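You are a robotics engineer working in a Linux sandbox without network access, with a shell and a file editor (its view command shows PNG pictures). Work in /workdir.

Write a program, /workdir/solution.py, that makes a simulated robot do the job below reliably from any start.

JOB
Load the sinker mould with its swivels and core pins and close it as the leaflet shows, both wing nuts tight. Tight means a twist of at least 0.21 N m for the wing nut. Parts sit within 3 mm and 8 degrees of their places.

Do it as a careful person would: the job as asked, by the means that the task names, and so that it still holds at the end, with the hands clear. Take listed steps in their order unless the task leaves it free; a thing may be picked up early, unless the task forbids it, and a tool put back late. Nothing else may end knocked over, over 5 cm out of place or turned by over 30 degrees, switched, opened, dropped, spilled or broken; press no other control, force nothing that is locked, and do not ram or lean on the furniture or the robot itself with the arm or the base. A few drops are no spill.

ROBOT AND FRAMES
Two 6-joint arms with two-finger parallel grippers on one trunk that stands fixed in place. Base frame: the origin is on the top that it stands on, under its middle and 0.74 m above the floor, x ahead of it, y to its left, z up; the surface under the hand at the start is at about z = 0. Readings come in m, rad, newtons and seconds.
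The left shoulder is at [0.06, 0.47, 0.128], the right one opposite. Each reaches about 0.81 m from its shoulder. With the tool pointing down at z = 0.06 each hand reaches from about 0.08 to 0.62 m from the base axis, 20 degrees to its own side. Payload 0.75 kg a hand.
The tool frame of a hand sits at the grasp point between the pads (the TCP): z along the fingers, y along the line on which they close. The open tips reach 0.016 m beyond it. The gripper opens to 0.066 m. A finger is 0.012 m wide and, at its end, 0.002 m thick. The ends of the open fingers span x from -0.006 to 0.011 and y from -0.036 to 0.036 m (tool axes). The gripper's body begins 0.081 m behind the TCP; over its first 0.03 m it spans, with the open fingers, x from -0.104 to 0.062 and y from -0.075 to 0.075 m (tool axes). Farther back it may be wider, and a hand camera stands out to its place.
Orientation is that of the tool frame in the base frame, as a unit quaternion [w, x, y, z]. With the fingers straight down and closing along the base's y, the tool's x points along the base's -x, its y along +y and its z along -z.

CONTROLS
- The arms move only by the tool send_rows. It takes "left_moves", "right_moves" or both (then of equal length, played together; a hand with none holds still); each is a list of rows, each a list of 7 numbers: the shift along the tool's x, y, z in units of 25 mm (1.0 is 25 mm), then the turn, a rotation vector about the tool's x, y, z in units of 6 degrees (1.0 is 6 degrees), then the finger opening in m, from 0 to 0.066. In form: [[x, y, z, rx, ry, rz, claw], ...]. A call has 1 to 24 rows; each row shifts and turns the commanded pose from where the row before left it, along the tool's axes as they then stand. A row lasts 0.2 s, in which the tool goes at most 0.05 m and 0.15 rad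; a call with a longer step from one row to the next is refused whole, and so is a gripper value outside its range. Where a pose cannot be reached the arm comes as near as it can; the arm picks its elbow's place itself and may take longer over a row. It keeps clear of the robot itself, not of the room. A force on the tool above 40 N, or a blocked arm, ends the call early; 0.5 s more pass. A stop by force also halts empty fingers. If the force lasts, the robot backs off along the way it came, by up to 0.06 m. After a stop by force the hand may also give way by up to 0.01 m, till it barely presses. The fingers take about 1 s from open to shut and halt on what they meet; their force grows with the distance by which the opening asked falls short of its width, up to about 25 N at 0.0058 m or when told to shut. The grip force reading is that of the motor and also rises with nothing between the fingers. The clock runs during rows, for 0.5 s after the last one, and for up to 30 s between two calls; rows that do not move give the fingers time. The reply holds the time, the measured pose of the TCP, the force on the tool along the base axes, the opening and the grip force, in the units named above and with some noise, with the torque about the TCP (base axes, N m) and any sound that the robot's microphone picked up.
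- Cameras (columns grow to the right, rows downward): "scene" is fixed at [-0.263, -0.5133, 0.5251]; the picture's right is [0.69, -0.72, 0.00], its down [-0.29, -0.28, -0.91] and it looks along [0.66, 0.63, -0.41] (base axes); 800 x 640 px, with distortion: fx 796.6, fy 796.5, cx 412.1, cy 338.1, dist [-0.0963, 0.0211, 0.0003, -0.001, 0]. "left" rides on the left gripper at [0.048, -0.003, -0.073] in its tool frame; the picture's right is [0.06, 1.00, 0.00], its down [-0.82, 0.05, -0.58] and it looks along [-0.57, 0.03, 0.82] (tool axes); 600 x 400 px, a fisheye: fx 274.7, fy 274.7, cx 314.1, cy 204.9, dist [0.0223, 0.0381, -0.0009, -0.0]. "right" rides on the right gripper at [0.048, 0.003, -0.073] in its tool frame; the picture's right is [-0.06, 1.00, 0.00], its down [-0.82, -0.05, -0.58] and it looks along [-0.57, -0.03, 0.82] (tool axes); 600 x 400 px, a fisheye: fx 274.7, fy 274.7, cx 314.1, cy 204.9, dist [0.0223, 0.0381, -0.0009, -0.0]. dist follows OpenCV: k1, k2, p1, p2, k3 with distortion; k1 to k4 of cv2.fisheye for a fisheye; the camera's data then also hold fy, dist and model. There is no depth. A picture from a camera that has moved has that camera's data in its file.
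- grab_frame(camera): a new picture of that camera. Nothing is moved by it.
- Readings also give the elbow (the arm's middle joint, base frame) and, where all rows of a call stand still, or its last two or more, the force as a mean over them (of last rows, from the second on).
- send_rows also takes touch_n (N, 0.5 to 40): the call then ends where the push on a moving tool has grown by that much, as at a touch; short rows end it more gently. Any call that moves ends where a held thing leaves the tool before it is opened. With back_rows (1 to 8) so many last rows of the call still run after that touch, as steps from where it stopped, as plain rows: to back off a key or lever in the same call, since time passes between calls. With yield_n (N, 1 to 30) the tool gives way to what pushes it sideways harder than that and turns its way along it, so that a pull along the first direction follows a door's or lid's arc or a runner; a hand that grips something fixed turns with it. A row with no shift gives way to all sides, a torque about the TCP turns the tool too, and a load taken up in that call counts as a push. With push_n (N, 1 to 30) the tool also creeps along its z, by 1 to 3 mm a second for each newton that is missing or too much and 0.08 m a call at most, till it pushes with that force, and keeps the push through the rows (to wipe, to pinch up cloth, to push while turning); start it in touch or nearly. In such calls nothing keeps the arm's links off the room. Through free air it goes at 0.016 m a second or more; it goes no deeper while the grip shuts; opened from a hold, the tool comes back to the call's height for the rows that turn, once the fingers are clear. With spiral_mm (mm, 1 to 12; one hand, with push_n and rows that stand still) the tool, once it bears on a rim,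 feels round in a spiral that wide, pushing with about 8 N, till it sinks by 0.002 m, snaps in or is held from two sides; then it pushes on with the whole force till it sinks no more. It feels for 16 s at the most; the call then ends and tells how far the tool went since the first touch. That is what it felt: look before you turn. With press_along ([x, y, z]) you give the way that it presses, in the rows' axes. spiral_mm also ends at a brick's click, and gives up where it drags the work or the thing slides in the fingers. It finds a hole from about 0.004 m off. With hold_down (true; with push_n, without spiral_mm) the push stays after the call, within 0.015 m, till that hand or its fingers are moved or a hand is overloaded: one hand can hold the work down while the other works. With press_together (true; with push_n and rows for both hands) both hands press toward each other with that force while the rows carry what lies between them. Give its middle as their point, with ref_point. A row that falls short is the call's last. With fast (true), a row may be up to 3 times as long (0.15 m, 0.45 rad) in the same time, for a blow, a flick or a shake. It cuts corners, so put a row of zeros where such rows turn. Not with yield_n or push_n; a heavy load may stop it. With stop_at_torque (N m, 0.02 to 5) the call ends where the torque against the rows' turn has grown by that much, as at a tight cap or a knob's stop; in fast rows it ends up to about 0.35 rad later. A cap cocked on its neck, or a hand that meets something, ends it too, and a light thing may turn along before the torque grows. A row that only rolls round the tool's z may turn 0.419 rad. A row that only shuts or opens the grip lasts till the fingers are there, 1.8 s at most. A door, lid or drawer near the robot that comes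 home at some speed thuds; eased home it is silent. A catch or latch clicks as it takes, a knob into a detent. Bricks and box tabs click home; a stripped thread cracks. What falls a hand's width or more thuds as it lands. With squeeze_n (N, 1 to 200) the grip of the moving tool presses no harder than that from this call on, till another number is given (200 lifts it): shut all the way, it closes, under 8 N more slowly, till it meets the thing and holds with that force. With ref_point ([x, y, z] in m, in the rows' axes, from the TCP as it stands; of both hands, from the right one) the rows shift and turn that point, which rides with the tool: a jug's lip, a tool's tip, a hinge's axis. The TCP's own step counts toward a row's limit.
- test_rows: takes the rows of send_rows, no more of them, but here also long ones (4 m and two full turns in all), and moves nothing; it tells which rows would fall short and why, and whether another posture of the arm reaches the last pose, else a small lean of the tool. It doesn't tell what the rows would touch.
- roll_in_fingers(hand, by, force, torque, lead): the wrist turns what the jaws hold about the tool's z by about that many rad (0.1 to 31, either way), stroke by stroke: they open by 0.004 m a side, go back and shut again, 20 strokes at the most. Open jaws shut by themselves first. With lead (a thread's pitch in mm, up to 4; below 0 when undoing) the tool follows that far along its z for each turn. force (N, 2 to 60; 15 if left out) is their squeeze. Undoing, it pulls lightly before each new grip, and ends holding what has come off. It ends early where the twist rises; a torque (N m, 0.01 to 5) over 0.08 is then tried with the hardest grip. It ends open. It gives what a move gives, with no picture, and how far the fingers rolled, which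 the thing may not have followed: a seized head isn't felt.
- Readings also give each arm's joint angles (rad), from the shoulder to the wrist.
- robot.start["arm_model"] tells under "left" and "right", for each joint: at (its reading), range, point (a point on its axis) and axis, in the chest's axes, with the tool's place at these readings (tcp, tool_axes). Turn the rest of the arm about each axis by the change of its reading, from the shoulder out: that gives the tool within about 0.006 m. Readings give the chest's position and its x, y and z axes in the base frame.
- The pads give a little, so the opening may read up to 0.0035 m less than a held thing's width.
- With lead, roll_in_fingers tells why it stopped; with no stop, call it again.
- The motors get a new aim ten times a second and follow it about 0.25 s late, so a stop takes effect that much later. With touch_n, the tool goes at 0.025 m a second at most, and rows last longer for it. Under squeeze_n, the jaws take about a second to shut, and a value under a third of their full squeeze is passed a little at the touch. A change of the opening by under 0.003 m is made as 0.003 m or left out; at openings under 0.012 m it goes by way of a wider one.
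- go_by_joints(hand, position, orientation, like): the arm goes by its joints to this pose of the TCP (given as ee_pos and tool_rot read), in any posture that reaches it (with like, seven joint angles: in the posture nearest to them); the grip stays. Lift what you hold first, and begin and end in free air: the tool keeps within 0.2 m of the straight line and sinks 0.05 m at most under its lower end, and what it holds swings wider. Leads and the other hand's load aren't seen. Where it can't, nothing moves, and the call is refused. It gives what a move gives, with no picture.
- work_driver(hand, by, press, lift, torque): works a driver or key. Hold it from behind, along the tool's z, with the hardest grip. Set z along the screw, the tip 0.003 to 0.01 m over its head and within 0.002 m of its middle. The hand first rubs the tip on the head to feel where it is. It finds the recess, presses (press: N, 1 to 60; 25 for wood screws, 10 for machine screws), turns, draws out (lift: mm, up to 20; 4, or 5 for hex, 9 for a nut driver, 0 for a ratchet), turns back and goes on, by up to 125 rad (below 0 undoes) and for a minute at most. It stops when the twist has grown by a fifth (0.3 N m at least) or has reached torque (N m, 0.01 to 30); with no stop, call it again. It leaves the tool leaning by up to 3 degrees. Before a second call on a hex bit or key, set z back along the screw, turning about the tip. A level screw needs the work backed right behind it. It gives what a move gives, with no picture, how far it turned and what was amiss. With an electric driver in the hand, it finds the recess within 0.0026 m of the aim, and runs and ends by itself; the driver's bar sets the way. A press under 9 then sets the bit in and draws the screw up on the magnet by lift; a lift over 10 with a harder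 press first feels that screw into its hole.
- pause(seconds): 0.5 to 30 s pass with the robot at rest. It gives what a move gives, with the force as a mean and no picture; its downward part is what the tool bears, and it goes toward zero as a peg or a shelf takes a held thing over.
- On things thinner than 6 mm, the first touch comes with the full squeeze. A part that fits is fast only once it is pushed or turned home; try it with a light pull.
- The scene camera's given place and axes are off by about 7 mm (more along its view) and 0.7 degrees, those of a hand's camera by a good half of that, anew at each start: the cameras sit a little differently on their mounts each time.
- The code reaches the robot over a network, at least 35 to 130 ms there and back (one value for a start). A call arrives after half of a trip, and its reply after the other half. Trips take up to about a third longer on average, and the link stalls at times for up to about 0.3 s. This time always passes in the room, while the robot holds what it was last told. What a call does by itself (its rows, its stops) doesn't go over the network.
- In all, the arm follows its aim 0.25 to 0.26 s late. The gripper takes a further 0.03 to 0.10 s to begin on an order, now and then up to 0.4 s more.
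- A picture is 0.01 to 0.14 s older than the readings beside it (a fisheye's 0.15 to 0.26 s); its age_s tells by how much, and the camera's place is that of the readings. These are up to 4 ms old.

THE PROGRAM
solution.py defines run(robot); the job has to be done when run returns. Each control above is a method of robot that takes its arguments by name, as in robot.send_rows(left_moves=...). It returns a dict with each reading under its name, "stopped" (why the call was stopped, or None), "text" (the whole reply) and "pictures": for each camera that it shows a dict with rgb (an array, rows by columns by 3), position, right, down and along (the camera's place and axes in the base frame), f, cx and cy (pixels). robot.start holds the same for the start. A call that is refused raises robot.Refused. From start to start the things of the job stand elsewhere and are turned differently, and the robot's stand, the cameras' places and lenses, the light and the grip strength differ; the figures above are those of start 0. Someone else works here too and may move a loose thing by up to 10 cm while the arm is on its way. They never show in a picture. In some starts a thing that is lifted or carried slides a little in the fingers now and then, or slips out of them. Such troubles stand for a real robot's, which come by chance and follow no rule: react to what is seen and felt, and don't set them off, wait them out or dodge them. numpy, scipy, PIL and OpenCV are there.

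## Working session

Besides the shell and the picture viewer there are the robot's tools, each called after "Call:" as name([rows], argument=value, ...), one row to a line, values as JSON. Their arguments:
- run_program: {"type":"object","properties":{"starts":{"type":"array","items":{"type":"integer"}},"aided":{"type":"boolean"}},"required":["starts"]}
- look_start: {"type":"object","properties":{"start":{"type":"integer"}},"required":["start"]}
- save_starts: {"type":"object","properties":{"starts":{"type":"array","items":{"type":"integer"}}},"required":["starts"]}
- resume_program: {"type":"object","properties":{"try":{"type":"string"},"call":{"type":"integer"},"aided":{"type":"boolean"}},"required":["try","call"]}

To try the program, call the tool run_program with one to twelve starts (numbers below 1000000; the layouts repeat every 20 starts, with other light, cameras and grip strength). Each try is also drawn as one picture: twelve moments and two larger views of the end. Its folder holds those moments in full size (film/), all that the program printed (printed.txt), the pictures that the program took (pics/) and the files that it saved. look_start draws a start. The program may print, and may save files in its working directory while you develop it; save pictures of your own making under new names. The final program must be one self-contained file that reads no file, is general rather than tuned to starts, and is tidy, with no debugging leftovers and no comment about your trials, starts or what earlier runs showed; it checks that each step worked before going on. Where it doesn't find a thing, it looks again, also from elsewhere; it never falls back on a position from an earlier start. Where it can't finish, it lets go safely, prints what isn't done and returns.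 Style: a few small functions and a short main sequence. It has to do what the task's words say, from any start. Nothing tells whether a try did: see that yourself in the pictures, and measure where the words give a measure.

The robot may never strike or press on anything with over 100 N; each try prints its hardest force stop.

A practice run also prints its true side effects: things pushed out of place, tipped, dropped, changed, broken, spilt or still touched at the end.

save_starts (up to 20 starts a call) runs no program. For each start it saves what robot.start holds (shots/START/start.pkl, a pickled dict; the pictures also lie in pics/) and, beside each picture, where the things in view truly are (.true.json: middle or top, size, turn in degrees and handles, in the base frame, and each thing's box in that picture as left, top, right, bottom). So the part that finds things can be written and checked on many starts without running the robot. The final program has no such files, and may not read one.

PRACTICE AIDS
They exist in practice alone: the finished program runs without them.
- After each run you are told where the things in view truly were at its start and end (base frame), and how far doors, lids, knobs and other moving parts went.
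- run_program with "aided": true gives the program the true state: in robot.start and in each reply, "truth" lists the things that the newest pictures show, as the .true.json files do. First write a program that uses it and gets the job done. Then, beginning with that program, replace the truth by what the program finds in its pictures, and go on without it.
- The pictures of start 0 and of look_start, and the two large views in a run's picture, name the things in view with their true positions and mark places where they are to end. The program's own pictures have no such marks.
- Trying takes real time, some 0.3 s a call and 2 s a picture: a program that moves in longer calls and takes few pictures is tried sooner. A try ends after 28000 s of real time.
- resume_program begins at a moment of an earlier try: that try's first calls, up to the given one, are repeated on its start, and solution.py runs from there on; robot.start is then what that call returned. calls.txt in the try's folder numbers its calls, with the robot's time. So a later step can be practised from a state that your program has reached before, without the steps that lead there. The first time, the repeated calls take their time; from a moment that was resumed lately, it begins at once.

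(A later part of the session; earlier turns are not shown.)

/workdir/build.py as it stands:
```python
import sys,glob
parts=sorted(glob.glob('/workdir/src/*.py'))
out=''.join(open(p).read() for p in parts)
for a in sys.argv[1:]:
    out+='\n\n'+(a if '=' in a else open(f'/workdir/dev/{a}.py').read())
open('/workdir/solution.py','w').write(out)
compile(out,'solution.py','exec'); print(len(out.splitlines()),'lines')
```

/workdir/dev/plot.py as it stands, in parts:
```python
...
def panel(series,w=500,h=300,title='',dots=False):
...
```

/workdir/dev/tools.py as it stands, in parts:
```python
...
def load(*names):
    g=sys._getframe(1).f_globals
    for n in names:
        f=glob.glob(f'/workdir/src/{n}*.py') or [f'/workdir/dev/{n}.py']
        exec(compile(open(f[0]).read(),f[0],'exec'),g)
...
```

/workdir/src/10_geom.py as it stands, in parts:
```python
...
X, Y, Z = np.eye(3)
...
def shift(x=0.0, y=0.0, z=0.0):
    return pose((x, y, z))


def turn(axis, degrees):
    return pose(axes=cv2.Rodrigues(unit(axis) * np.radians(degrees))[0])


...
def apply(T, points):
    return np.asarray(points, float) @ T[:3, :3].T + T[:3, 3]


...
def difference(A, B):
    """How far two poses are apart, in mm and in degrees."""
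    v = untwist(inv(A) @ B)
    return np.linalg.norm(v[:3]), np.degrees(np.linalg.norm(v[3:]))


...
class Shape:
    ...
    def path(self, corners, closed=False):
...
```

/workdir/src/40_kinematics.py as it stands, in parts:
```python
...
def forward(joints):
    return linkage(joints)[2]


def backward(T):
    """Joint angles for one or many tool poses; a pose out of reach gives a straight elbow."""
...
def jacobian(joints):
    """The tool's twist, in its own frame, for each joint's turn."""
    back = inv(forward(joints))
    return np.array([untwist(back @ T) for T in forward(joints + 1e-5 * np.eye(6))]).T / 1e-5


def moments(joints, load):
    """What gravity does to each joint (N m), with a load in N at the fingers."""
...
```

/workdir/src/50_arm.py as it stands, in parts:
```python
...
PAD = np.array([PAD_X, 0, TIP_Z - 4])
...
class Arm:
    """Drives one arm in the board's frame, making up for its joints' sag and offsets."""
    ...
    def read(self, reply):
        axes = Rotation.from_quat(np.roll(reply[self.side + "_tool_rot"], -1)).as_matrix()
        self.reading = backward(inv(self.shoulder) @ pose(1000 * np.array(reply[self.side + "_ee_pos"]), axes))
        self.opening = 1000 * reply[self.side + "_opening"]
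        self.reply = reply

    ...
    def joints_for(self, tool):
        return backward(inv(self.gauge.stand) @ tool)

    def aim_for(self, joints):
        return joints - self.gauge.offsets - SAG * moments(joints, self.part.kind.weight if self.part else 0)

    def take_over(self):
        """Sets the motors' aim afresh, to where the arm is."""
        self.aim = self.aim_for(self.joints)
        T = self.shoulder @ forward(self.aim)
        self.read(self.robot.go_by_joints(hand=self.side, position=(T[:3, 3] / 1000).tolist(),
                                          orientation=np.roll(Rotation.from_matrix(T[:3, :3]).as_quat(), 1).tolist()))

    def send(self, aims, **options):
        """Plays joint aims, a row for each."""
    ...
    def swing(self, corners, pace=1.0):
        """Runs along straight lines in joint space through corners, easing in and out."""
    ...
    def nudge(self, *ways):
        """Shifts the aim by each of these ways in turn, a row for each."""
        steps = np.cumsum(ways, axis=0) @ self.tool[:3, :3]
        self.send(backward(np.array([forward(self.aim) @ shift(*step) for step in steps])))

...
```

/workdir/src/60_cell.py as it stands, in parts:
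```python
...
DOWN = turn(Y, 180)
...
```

View /tmp/a.png

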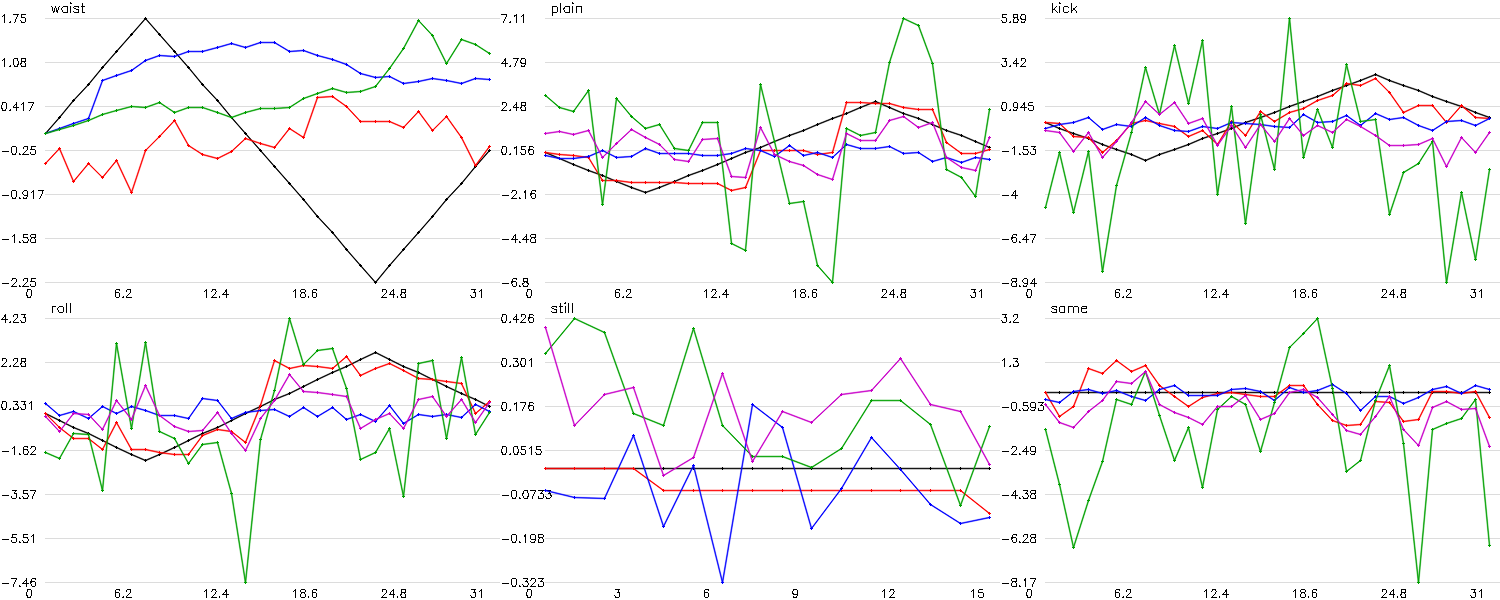

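```bash
cd /workdir
cat > dev/x7.py <<'E'
import pickle
np.set_printoptions(precision=1,suppress=True,linewidth=200)
def pj(a,point):
    T=a.tool; J=jacobian(a.joints); R=T[:3,:3]
    return R@(J[:3]+np.cross(J[3:].T,point).T), R@J[3:]
def fric(q): return np.array([4.3,1.7*moments(q,0)[1],7.7,.5,1.3,3])/1000
def servoA(a,tool,rows=1,beta=0.8):
    want=a.joints_for(tool); err=want-a.joints; h=fric(want)
    lag=a.aim-a.aim_for(a.joints)
    soft=np.array([3,4,3])/1000
    new=lag.copy(); new[:3]=beta*h[:3]*np.clip(err[:3]/soft,-1,1)
    new[3:]=np.clip(lag[3:]-0.3*err[3:]*(np.abs(err[3:])<0.01),-0.02,0.02)
    a.send(np.linspace(a.aim,a.aim_for(want)+new,rows+1)[1:])
def servoB(a,tool,rows=1,beta=0.8,drive=2):
    want=a.joints_for(tool); err=want-a.joints; h=fric(want)
    lag=a.aim-a.aim_for(a.joints)
    soft=np.array([3,4,3])/1000
    slow=[0,3-drive]; fast=[drive,3,4,5]
    left=np.clip(err[slow],-soft[slow],soft[slow])
    V,W=pj(a,PAD); J=np.vstack([V,W[2]])
    e=err.copy(); e[fast]+=np.linalg.solve(J[:,fast],J[:,slow]@left)
    new=lag.copy(); new[slow]=beta*h[slow]*left/soft[slow]
    s=np.sign(e[drive]); new[drive]=s*np.clip(s*lag[drive],beta*h[drive],1.3*h[drive])*min(1,abs(e[drive])/0.0015)
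    new[3:]=np.clip(lag[3:]-0.2*e[3:]*(np.abs(e[3:])<0.01),-0.02,0.02)
    a.send(np.linspace(a.aim,a.aim_for(a.joints+e)+new,rows+1)[1:])
def servoI(a,tool,rows=1):
    miss=apply(tool,PAD)-apply(a.tool,PAD)
    way=np.r_[np.clip(0.7*miss[:2],-2,2),miss[2]]
    a.nudge(*[way/rows]*rows)
def run(robot):
    log=[]; rng=np.random.default_rng(1)
    a=Arm(robot,'left'); a.take_over()
    targets=[a.shoulder@turn(Z,rng.uniform(-55,-15))@shift(rng.uniform(380,560),0,0)@turn(Y,rng.uniform(-20,5))@DOWN@turn(Z,rng.uniform(-40,40)) for _ in range(8)]
    for name,f in (('I',servoI),('A',servoA),('B',servoB),('S',lambda *k:servoB(*k,drive=1))):
        for k,T in enumerate(targets):
            a.swing([a.joints_for(shift(z=60)@T),a.joints_for(shift(z=25)@T)]); a.read(robot.pause(seconds=1))
            def rec(z): log.append((name,k,z,apply(a.tool,PAD)-apply(T,PAD),a.aim-a.aim_for(a.joints),difference(a.tool,T)[1],a.joints,a.reply['clock']))
            rec(25)
            for z,rows in ((12,4),(7,2),(4,1),(2,1),(0.5,1),(0,1),(0,1),(0,1),(0,1)):
                f(a,shift(z=z)@T,rows); rec(z)
            a.swing([a.joints_for(shift(z=60)@T)])
    pickle.dump(log,open('log.pkl','wb'))
E
python3 build.py x7
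cat > /tmp/a.py <<'E'
import pickle,numpy as np,sys
np.set_printoptions(precision=1,suppress=True,linewidth=200)
L=[l for r in sys.argv[1:] for l in pickle.load(open(r+'/log.pkl','rb'))]
for name in dict.fromkeys(l[0] for l in L):
    s=[l for l in L if l[0]==name]; n=1+[l[2] for l in s[1:]].index(s[0][2])
    M=np.array([l[3]-(0,0,l[2]) for l in s]).reshape(-1,n,3); A=np.array([l[5] for l in s]).reshape(-1,n)
    print(name,'lat',np.sqrt((M[...,:2]**2).sum(2).mean(0)),'z',np.sqrt((M[...,2]**2).mean(0)),'zmin %.1f'%M[:,3:,2].min(),'ang %.1f'%A[:,-1].mean())
E
```

```text
1147 lines
```

Call:
run_program(starts=[1,14])

```text
start 1: the program ran to its end; ended at 436 s after 385 calls; force stops 0; side effects: none; picture: runs/018_start1/film.png
truly, at the start (base frame, m): locating dowel middle [0.445, 0.34, 0.035], turned -90.0 degrees; locating dowel middle [0.445, 0.3, 0.035], turned -90.0 degrees; barrel swivel middle [0.275, 0.265, 0.03], turned -90.0 degrees; barrel swivel middle [0.275, 0.22, 0.03], turned -90.0 degrees; barrel swivel middle [0.275, 0.175, 0.03], turned -90.0 degrees; core pin middle [0.289, -0.155, 0.031], turned -90.0 degrees; core pin middle [0.289, -0.2, 0.031], turned -90.0 degrees; core pin middle [0.289, -0.245, 0.031], turned -90.0 degrees; upper mould half middle [0.37, 0.265, 0.047], turned -90.0 degrees; sprue plate middle [0.455, -0.245, 0.03], turned -90.0 degrees; spacer collar middle [0.391, -0.178, 0.023], turned -46.0 degrees; spacer collar middle [0.486, -0.098, 0.023], turned 16.0 degrees; wing nut middle [0.409, -0.347, 0.023], turned 171.0 degrees; wing nut middle [0.326, -0.355, 0.023], turned -125.0 degrees; lower mould half middle [0.393, 0.01, 0.049], turned -90.0 degrees; mould project board middle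 [0.36, 0.01, 0.017], turned -90.0 degrees
truly, at the end (base frame, m): locating dowel middle [0.445, 0.34, 0.035], turned -90.0 degrees; locating dowel middle [0.445, 0.3, 0.035], turned -90.0 degrees; barrel swivel middle [0.275, 0.265, 0.03], turned -90.0 degrees; barrel swivel middle [0.275, 0.22, 0.03], turned -90.0 degrees; barrel swivel middle [0.275, 0.175, 0.03], turned -90.0 degrees; core pin middle [0.289, -0.155, 0.031], turned -90.0 degrees; core pin middle [0.289, -0.2, 0.031], turned -90.0 degrees; core pin middle [0.289, -0.245, 0.031], turned -90.0 degrees; upper mould half middle [0.37, 0.265, 0.047], turned -90.0 degrees; sprue plate middle [0.455, -0.245, 0.03], turned -90.0 degrees; spacer collar middle [0.391, -0.178, 0.023], turned -46.0 degrees; spacer collar middle [0.486, -0.098, 0.023], turned 16.0 degrees; wing nut middle [0.409, -0.347, 0.023], turned 171.0 degrees; wing nut middle [0.326, -0.355, 0.023], turned -125.0 degrees; lower mould half middle [0.393, 0.01, 0.049], turned -90.0 degrees; mould project board middle [0.36, 0.01, 0.017], turned -90.0 degrees

start 14: the program ran to its end; ended at 438 s after 385 calls; force stops 0; side effects: none; picture: runs/018_start14/film.png
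truly, at the start (base frame, m): locating dowel middle [0.445, 0.34, 0.035], turned -90.0 degrees; locating dowel middle [0.445, 0.3, 0.035], turned -90.0 degrees; barrel swivel middle [0.275, 0.265, 0.03], turned -90.0 degrees; barrel swivel middle [0.275, 0.22, 0.03], turned -90.0 degrees; barrel swivel middle [0.275, 0.175, 0.03], turned -90.0 degrees; core pin middle [0.289, -0.155, 0.031], turned -90.0 degrees; core pin middle [0.289, -0.2, 0.031], turned -90.0 degrees; core pin middle [0.289, -0.245, 0.031], turned -90.0 degrees; upper mould half middle [0.37, 0.265, 0.047], turned -90.0 degrees; sprue plate middle [0.455, -0.245, 0.03], turned -90.0 degrees; spacer collar middle [0.482, -0.031, 0.023], turned 137.0 degrees; spacer collar middle [0.412, -0.159, 0.023], turned -26.0 degrees; wing nut middle [0.36, -0.231, 0.023], turned -73.0 degrees; wing nut middle [0.301, -0.361, 0.023], turned -39.0 degrees; lower mould half middle [0.393, 0.01, 0.049], turned -90.0 degrees; mould project board middle [0.36, 0.01, 0.017], turned -90.0 degrees
truly, at the end (base frame, m): locating dowel middle [0.445, 0.34, 0.035], turned -90.0 degrees; locating dowel middle [0.445, 0.3, 0.035], turned -90.0 degrees; barrel swivel middle [0.275, 0.265, 0.03], turned -90.0 degrees; barrel swivel middle [0.275, 0.22, 0.03], turned -90.0 degrees; barrel swivel middle [0.275, 0.175, 0.03], turned -90.0 degrees; core pin middle [0.289, -0.155, 0.031], turned -90.0 degrees; core pin middle [0.289, -0.2, 0.031], turned -90.0 degrees; core pin middle [0.289, -0.245, 0.031], turned -90.0 degrees; upper mould half middle [0.37, 0.265, 0.047], turned -90.0 degrees; sprue plate middle [0.455, -0.245, 0.03], turned -90.0 degrees; spacer collar middle [0.482, -0.031, 0.023], turned 137.0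 degrees; spacer collar middle [0.412, -0.159, 0.023], turned -26.0 degrees; wing nut middle [0.36, -0.231, 0.023], turned -73.0 degrees; wing nut middle [0.301, -0.361, 0.023], turned -39.0 degrees; lower mould half middle [0.393, 0.01, 0.049], turned -90.0 degrees; mould project board middle [0.36, 0.01, 0.017], turned -90.0 degrees
```

```bash
cd /workdir && cp /tmp/a.py dev/servostat.py && python3 dev/servostat.py runs/018_start1 && python3 dev/servostat.py runs/018_start14
```

```text
I lat [2.8 1.7 0.8 0.6 0.6 0.8 0.8 1.1 1.5 1.5] z [4.7 3.3 1.2 1.5 0.7 0.8 0.8 1.2 1.5 1.3] zmin -2.5 ang 0.3
A lat [3.2 2.  1.6 1.3 2.1 2.4 1.7 1.  1.2 1.2] z [4.6 1.9 1.9 2.5 2.3 1.6 0.8 0.5 0.7 0.8] zmin -4.8 ang 0.3
B lat [3.2 1.4 1.  0.6 1.  0.8 0.9 0.9 0.9 1. ] z [5.9 2.2 1.9 1.7 2.  0.9 0.7 1.2 1.  0.5] zmin -4.0 ang 0.3
S lat [2.  1.5 1.2 1.2 1.2 1.  1.3 1.  0.7 1. ] z [4.7 2.3 1.4 1.4 1.  1.5 1.2 1.2 1.1 1.1] zmin -2.5 ang 0.3
I lat [1.9 1.4 1.3 0.7 0.8 1.  1.1 1.4 1.7 1.7] z [4.6 2.8 1.9 0.9 1.3 1.  1.1 1.5 1.4 1.2] zmin -2.6 ang 0.4
A lat [2.2 1.2 1.6 1.2 1.1 0.8 1.6 1.2 1.2 1. ] z [5.5 2.8 1.9 1.8 2.1 1.6 0.8 0.6 0.5 0.7] zmin -5.7 ang 0.2
B lat [2.3 1.2 1.5 1.3 1.3 1.3 1.4 1.8 1.3 0.9] z [5.  2.1 1.  2.  1.6 1.9 2.  1.8 0.9 1.1] zmin -2.6 ang 0.4
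S lat [2.8 1.  1.2 1.3 1.7 1.5 1.  0.9 0.9 0.7] z [4.9 2.5 2.1 1.5 1.3 1.2 1.  1.8 1.  0.7] zmin -3.0 ang 0.3
```

```bash
cd /workdir && cat dev/kin.py; python3 - <<'E'
import pickle,numpy as np
np.set_printoptions(precision=3,suppress=True,linewidth=200)
s=pickle.load(open('shots/1/start.pkl','rb'))
for side in ('left','right'):
    m=s['arm_model'][side]; print(side); 
    for k in ('at','range','axis'): print(k,np.array(m[k]).tolist())
E
```

```text
import numpy as np
from scipy.spatial.transform import Rotation as Rot
def Rx(a): c,s=np.cos(a),np.sin(a); return np.array([[1,0,0],[0,c,-s],[0,s,c]])
def Ry(a): c,s=np.cos(a),np.sin(a); return np.array([[c,0,s],[0,1,0],[-s,0,c]])
def Rz(a): c,s=np.cos(a),np.sin(a); return np.array([[c,-s,0],[s,c,0],[0,0,1]])
MT=np.array([[0,0,1],[0,1,0],[-1,0,0.]])
def sh(side): return np.array([0.06,0.47 if side=='left' else -0.47,0.128])
def fk(side,a):
    R=Rz(a[0])@Ry(a[1]); e=sh(side)+R@[0.06,0,0.3]
    R=R@Ry(a[2]); w=e+R@[0.3,0,0]
    R=R@Rx(a[3])@Ry(a[4])@Rx(a[5])@MT
    return w+0.2*R[:,2],R,e
def ik(side,p,R):
    w=np.array(p)-0.2*R[:,2]-sh(side); a1=np.arctan2(w[1],w[0]); r=np.hypot(w[0],w[1]); d=np.linalg.norm(w)
    L1=np.hypot(.06,.3);L2=.3
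    if d>L1+L2: return None
    A=np.arccos((L1*L1+d*d-L2*L2)/(2*L1*d)); B=np.arccos((L2*L2+d*d-L1*L1)/(2*L2*d)); el=np.arctan2(w[2],r)
    a2=np.arctan2(.3,.06)-(el+A); a3=-(el-B)-a2
    W=(Rz(a1)@Ry(a2+a3)).T@R@MT.T
    return np.array([a1,a2,a3,np.arctan2(W[1,0],-W[2,0]),np.arccos(W[0,0]),np.arctan2(W[0,1],W[0,2])])
def jr(side,j):
    s=-1 if side=='left' else 1
    return np.array([s*j[0],j[1],j[3]-np.pi/2,s*j[4],j[5],s*j[6]])
left
at [0.92468, 0.39305, 0.0, 1.02172, 0.0014, 1.75022, 0.91752]
range [[-3.05433, 3.05433], [-1.81514, 1.22173], [0.0, 0.0], [0.03491, 3.10669], [-3.05433, 3.05433], [-1.8326, 2.19911], [-3.05433, 3.05433]]
axis [[0.0, 0.0, -1.0], [0.7984, 0.6022, 0.0], [0.0, 0.0, 0.0], [0.7984, 0.6022, 0.0], [-0.5948, 0.7887, -0.1555], [0.7985, 0.602, -0.0014], [0.0152, -0.0178, 0.9997]]
right
at [0.71157, 0.13806, 0.0, 1.38789, 0.00035, 1.63729, 0.71279]
range [[-3.05433, 3.05433], [-1.81514, 1.22173], [0.0, 0.0], [0.03491, 3.10669], [-3.05433, 3.05433], [-1.8326, 2.19911], [-3.05433, 3.05433]]
axis [[0.0, 0.0, 1.0], [-0.653, 0.7573, 0.0], [0.0, 0.0, 0.0], [-0.653, 0.7573, 0.0], [0.7566, 0.6524, 0.0448], [-0.6531, 0.7573, 0.0004], [-0.0167, -0.0138, -0.9998]]
```

```bash
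cd /workdir && cat > dev/x8.py <<'E'
import pickle
def run(robot):
    log=[]
    a=Arm(robot,'left'); a.take_over()
    def rec(*tag): log.append((tag,a.reading,a.aim,a.reply['left_joint angles'],a.reply['clock'],a.reply.get('left_mean force',a.reply['left_ft_force']),1000*np.array(a.reply['left_ee_pos'])))
    def go(q):
        a.aim=q; T=a.shoulder@forward(q); s=-1
        a.read(robot.go_by_joints(hand='left', position=(T[:3, 3] / 1000).tolist(),orientation=np.roll(Rotation.from_matrix(T[:3, :3]).as_quat(), 1).tolist(),like=[s*q[0],q[1],0,q[2]+np.pi/2,s*q[3],q[4],s*q[5]]))
    T=turn(Z,-50)@shift(500,0,-10)@turn(Y,-10)@DOWN
    a.swing([backward(T)]); a.read(robot.pause(seconds=30))
    E=np.eye(6)
    for d in [1]*8+[-1]*16+[1]*8:
        go(a.aim+0.0015*E[4]*d); rec('plain')
    open('text.txt','w').write(a.reply['text'])
    for d in [1]*8+[-1]*16+[1]*8:
        go(a.aim+0.005*E[4]*d); rec('kick')
    for n in range(20):
        q=a.aim; go(q+0.007*E[1]); go(q); rec('same')
    for n in range(20):
        q=a.aim; go(q+0.03*E[4]); go(q); rec('roll')
    for n in range(20):
        q=a.aim; a.send([q+0.03*E[4],q,q,q]); rec('still')
    pickle.dump(log,open('log.pkl','wb'))
E
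python3 build.py x8
cat > /tmp/a.py <<'E'
import pickle,numpy as np,sys
sys.path.insert(0,'dev')
from plot import *
L=pickle.load(open('runs/019_start1/log.pkl','rb'))
P=[]
t=np.array([np.sin(np.radians(50)),np.cos(np.radians(50)),0]); r=np.array([t[1],-t[0],0])
for tag in ('plain','kick','same','roll','still','still'):
    s=[l for l in L if l[0][0]==tag]
    A=np.array([l[2] for l in s]); J=np.array([l[3] for l in s]); F=np.array([l[5] for l in s]); X=np.array([l[6] for l in s]); X-=X[0]
    P.append(panel([-200*(A[:,4]-A[0,4]),X@r,X@t,F@r,X[:,2]],title=tag))
cv2.imwrite('/tmp/a.png',np.vstack([np.hstack(P[i:i+3]) for i in range(0,len(P),3)]))
E
```

```text
1128 lines
```

Call:
run_program(starts=[1])

```text
start 1: the program ran to its end; ended at 175 s after 167 calls; force stops 0; side effects: none; picture: runs/019_start1/film.png
truly, at the start (base frame, m): locating dowel middle [0.445, 0.34, 0.035], turned -90.0 degrees; locating dowel middle [0.445, 0.3, 0.035], turned -90.0 degrees; barrel swivel middle [0.275, 0.265, 0.03], turned -90.0 degrees; barrel swivel middle [0.275, 0.22, 0.03], turned -90.0 degrees; barrel swivel middle [0.275, 0.175, 0.03], turned -90.0 degrees; core pin middle [0.289, -0.155, 0.031], turned -90.0 degrees; core pin middle [0.289, -0.2, 0.031], turned -90.0 degrees; core pin middle [0.289, -0.245, 0.031], turned -90.0 degrees; upper mould half middle [0.37, 0.265, 0.047], turned -90.0 degrees; sprue plate middle [0.455, -0.245, 0.03], turned -90.0 degrees; spacer collar middle [0.391, -0.178, 0.023], turned -46.0 degrees; spacer collar middle [0.486, -0.098, 0.023], turned 16.0 degrees; wing nut middle [0.409, -0.347, 0.023], turned 171.0 degrees; wing nut middle [0.326, -0.355, 0.023], turned -125.0 degrees; lower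 mould half middle [0.393, 0.01, 0.049], turned -90.0 degrees; mould project board middle [0.36, 0.01, 0.017], turned -90.0 degrees
truly, at the end (base frame, m): locating dowel middle [0.445, 0.34, 0.035], turned -90.0 degrees; locating dowel middle [0.445, 0.3, 0.035], turned -90.0 degrees; barrel swivel middle [0.275, 0.265, 0.03], turned -90.0 degrees; barrel swivel middle [0.275, 0.22, 0.03], turned -90.0 degrees; barrel swivel middle [0.275, 0.175, 0.03], turned -90.0 degrees; core pin middle [0.289, -0.155, 0.031], turned -90.0 degrees; core pin middle [0.289, -0.2, 0.031], turned -90.0 degrees; core pin middle [0.289, -0.245, 0.031], turned -90.0 degrees; upper mould half middle [0.37, 0.265, 0.047], turned -90.0 degrees; sprue plate middle [0.455, -0.245, 0.03], turned -90.0 degrees; spacer collar middle [0.391, -0.178, 0.023], turned -46.0 degrees; spacer collar middle [0.486, -0.098, 0.023], turned 16.0 degrees; wing nut middle [0.409, -0.347, 0.023], turned 171.0 degrees; wing nut middle [0.326, -0.355, 0.023], turned -125.0 degrees; lower mould half middle [0.393, 0.01, 0.049], turned -90.0 degrees; mould project board middle [0.36, 0.01, 0.017], turned -90.0 degrees
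```

```bash
cd /workdir && python3 /tmp/a.py; head -3 runs/019_start1/text.txt
```

```text
clock: 58.9
left_ee_pos: [0.3812, 0.0857, 0.1193]
left_tool_rot: [0.082, 0.419, 0.903, -0.038]
```

View /tmp/a.png

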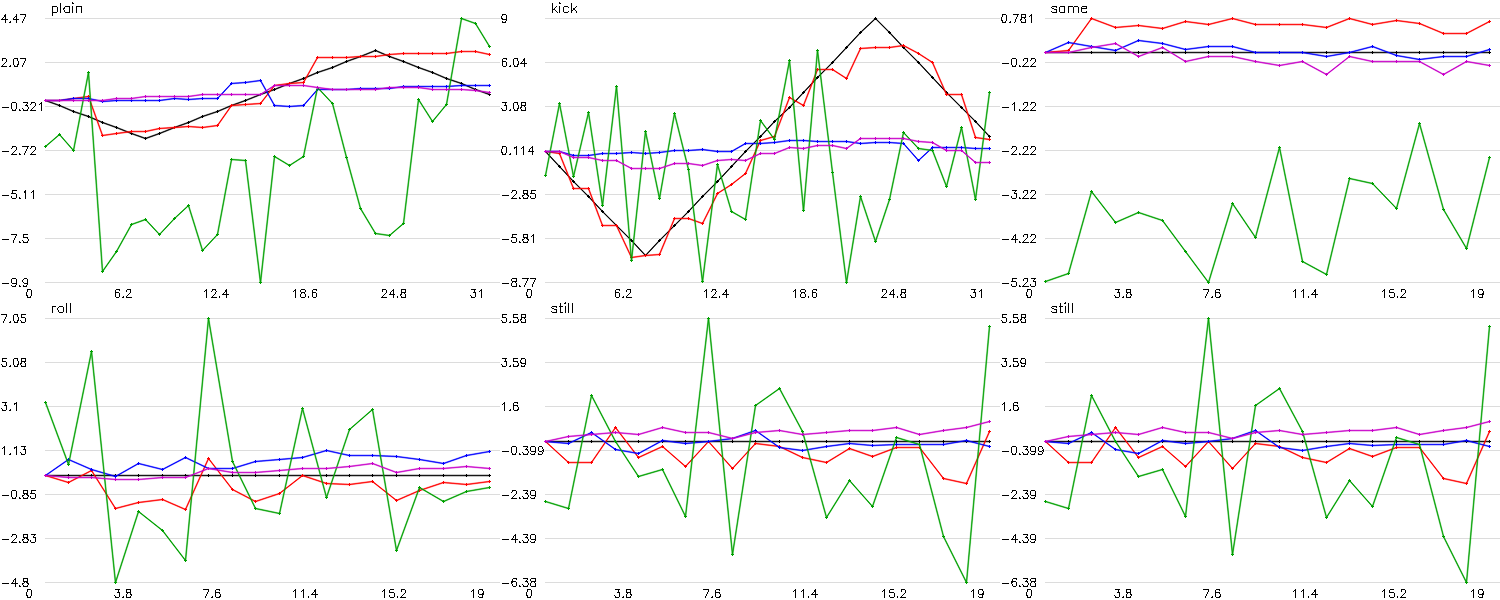

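```bash
cd /workdir && cat > /tmp/a.py <<'E'
import pickle,numpy as np,sys
sys.path.insert(0,'dev')
from plot import *
from tools import *
load('10','40')
P=[]
for r in ('018_start1','018_start14'):
    L=pickle.load(open(f'runs/{r}/log.pkl','rb'))
    q=np.array([l[6] for l in L]); lag=np.array([l[4] for l in L]); dq=np.diff(q,axis=0,prepend=q[:1]); z=np.array([l[2] for l in L])
    M=np.array([moments(x,0) for x in q]); ok=z<25
    for j in (0,1,2,4):
        s=[ok&(M[:,1]<7),ok&(M[:,1]>=7)]
        P.append(panel([(np.clip(1000*dq[k,j],-15,25),1000*lag[k,j]) for k in s],w=400,title=f'{r} j{j} lag vs dq',dots=True))
    print(M[:,1].min(),M[:,1].max(),M[:,2].min(),M[:,2].max())
cv2.imwrite('/tmp/a.png',np.vstack([np.hstack(P[i:i+4]) for i in range(0,len(P),4)]))
E
python3 /tmp/a.py
```

```text
5.246592382665711 8.26362071399793 3.4373605921195494 3.783295954849563
5.2539066587665095 8.251656120112608 3.431413281892669 3.7796587249293405
```

View /tmp/a.png

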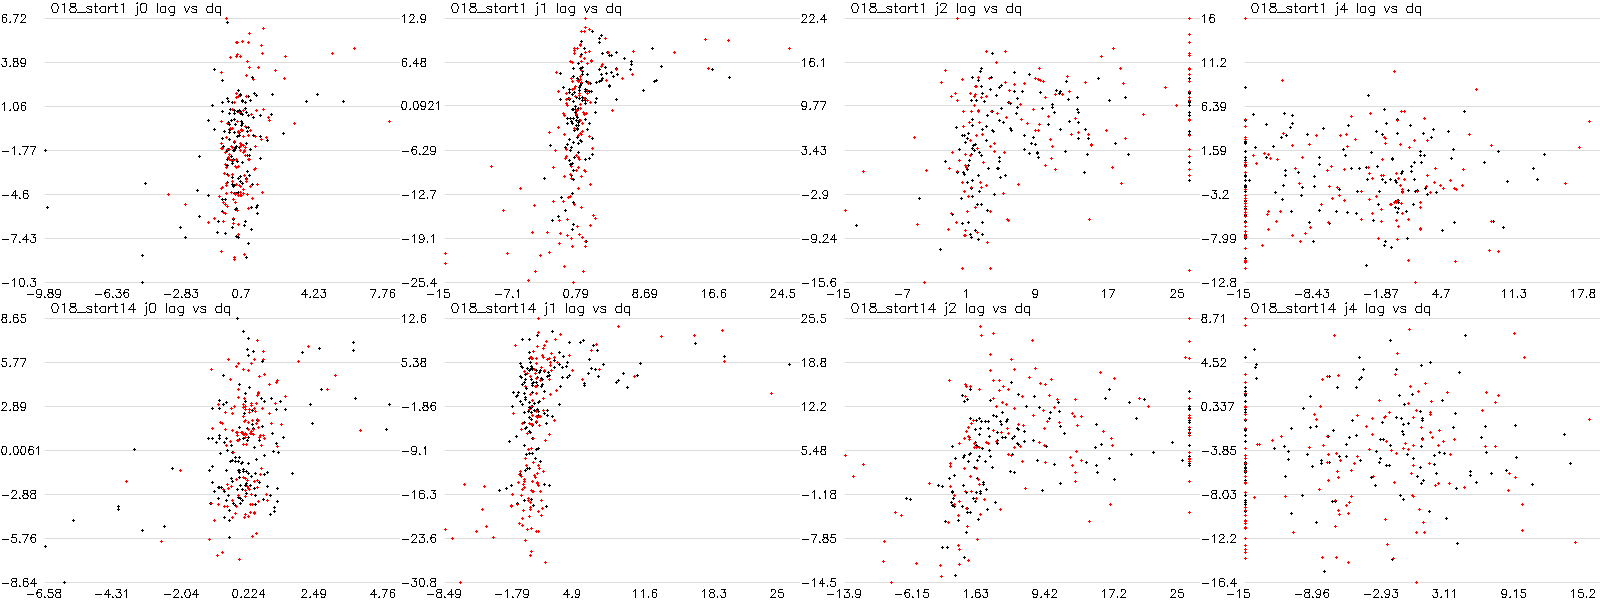

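```bash
cd /workdir && cat > /tmp/a.py <<'E'
import pickle,numpy as np,sys
sys.path.insert(0,'dev')
from plot import *
from tools import *
load('10','40')
np.set_printoptions(precision=2,suppress=True,linewidth=200)
P=[]
for r in ('018_start1','018_start14'):
    L=pickle.load(open(f'runs/{r}/log.pkl','rb'))
    q=np.array([l[6] for l in L]); lag=1000*np.array([l[4] for l in L]); dq=1000*np.diff(q,axis=0,prepend=q[:1]); z=np.array([l[2] for l in L])
    ok=(z<25)&(dq[:,2]>3)
    print(np.corrcoef(lag[ok].T)); print(lag[ok].mean(0),lag[ok].std(0))
    P.append(panel([lag[:100,3],lag[:100,4],lag[:100,5],lag[:100,2]],w=1400,title=r))
cv2.imwrite('/tmp/a.png',np.vstack(P))
E
python3 /tmp/a.py
```

```text
[[ 1.    0.01  0.16 -0.1  -0.17  0.45]
 [ 0.01  1.   -0.28 -0.01  0.32  0.08]
 [ 0.16 -0.28  1.    0.15 -0.86 -0.13]
 [-0.1  -0.01  0.15  1.   -0.14 -0.47]
 [-0.17  0.32 -0.86 -0.14  1.    0.15]
 [ 0.45  0.08 -0.13 -0.47  0.15  1.  ]]
[-1.76 -2.08  8.15 -1.17 -1.72 -1.97] [ 3.57 10.    5.6   3.18  4.65  4.66]
[[ 1.    0.1   0.22  0.09 -0.19  0.56]
 [ 0.1   1.   -0.35 -0.    0.26  0.19]
 [ 0.22 -0.35  1.   -0.   -0.86  0.06]
 [ 0.09 -0.   -0.    1.   -0.08 -0.11]
 [-0.19  0.26 -0.86 -0.08  1.   -0.03]
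 [ 0.56  0.19  0.06 -0.11 -0.03  1.  ]]
[ 0.11 -4.1   8.83 -1.6  -3.9   0.49] [ 3.64 10.57  5.3   2.68  4.85  4.49]
```

View /tmp/a.png

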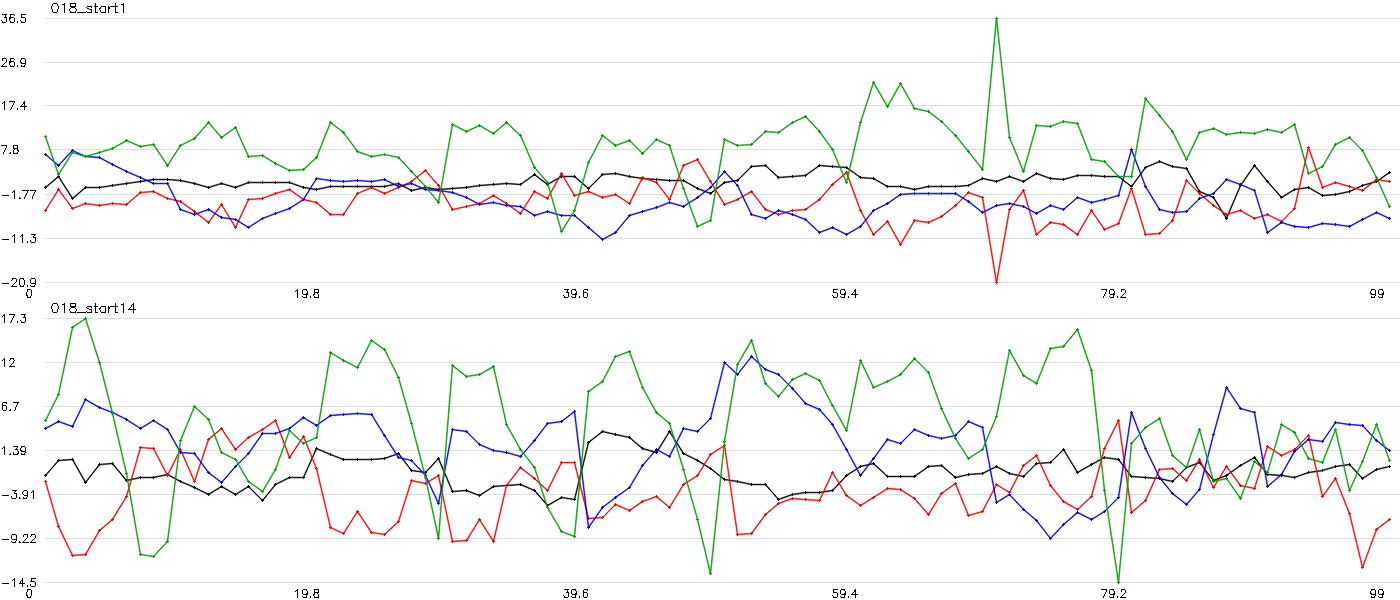

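```bash
cd /workdir && cat > /tmp/a.py <<'E'
import pickle,numpy as np,sys
sys.path.insert(0,'dev')
from plot import *
P=[]
for r in sys.argv[2:]:
    L=[l for l in pickle.load(open(f'runs/{r}/log.pkl','rb')) if l[0]==sys.argv[1]]
    E={}
    for l in L:
        w=l[6][0]; R=np.array([[np.cos(w),np.sin(w),0],[-np.sin(w),np.cos(w),0],[0,0,1]])
        E.setdefault(l[1],[]).append(R@(l[3]-(0,0,l[2])))
    for k,n in enumerate(('radial','tang','z')): P.append(panel([np.clip(np.array(e)[:,k],-4,4) for e in E.values()],title=r+n))
cv2.imwrite('/tmp/a.png',np.vstack([np.hstack(P[i:i+3]) for i in range(0,len(P),3)]))
E
cp /tmp/a.py dev/servoplot.py; python3 /tmp/a.py I 018_start1 018_start14
```

```text
(no output)
```

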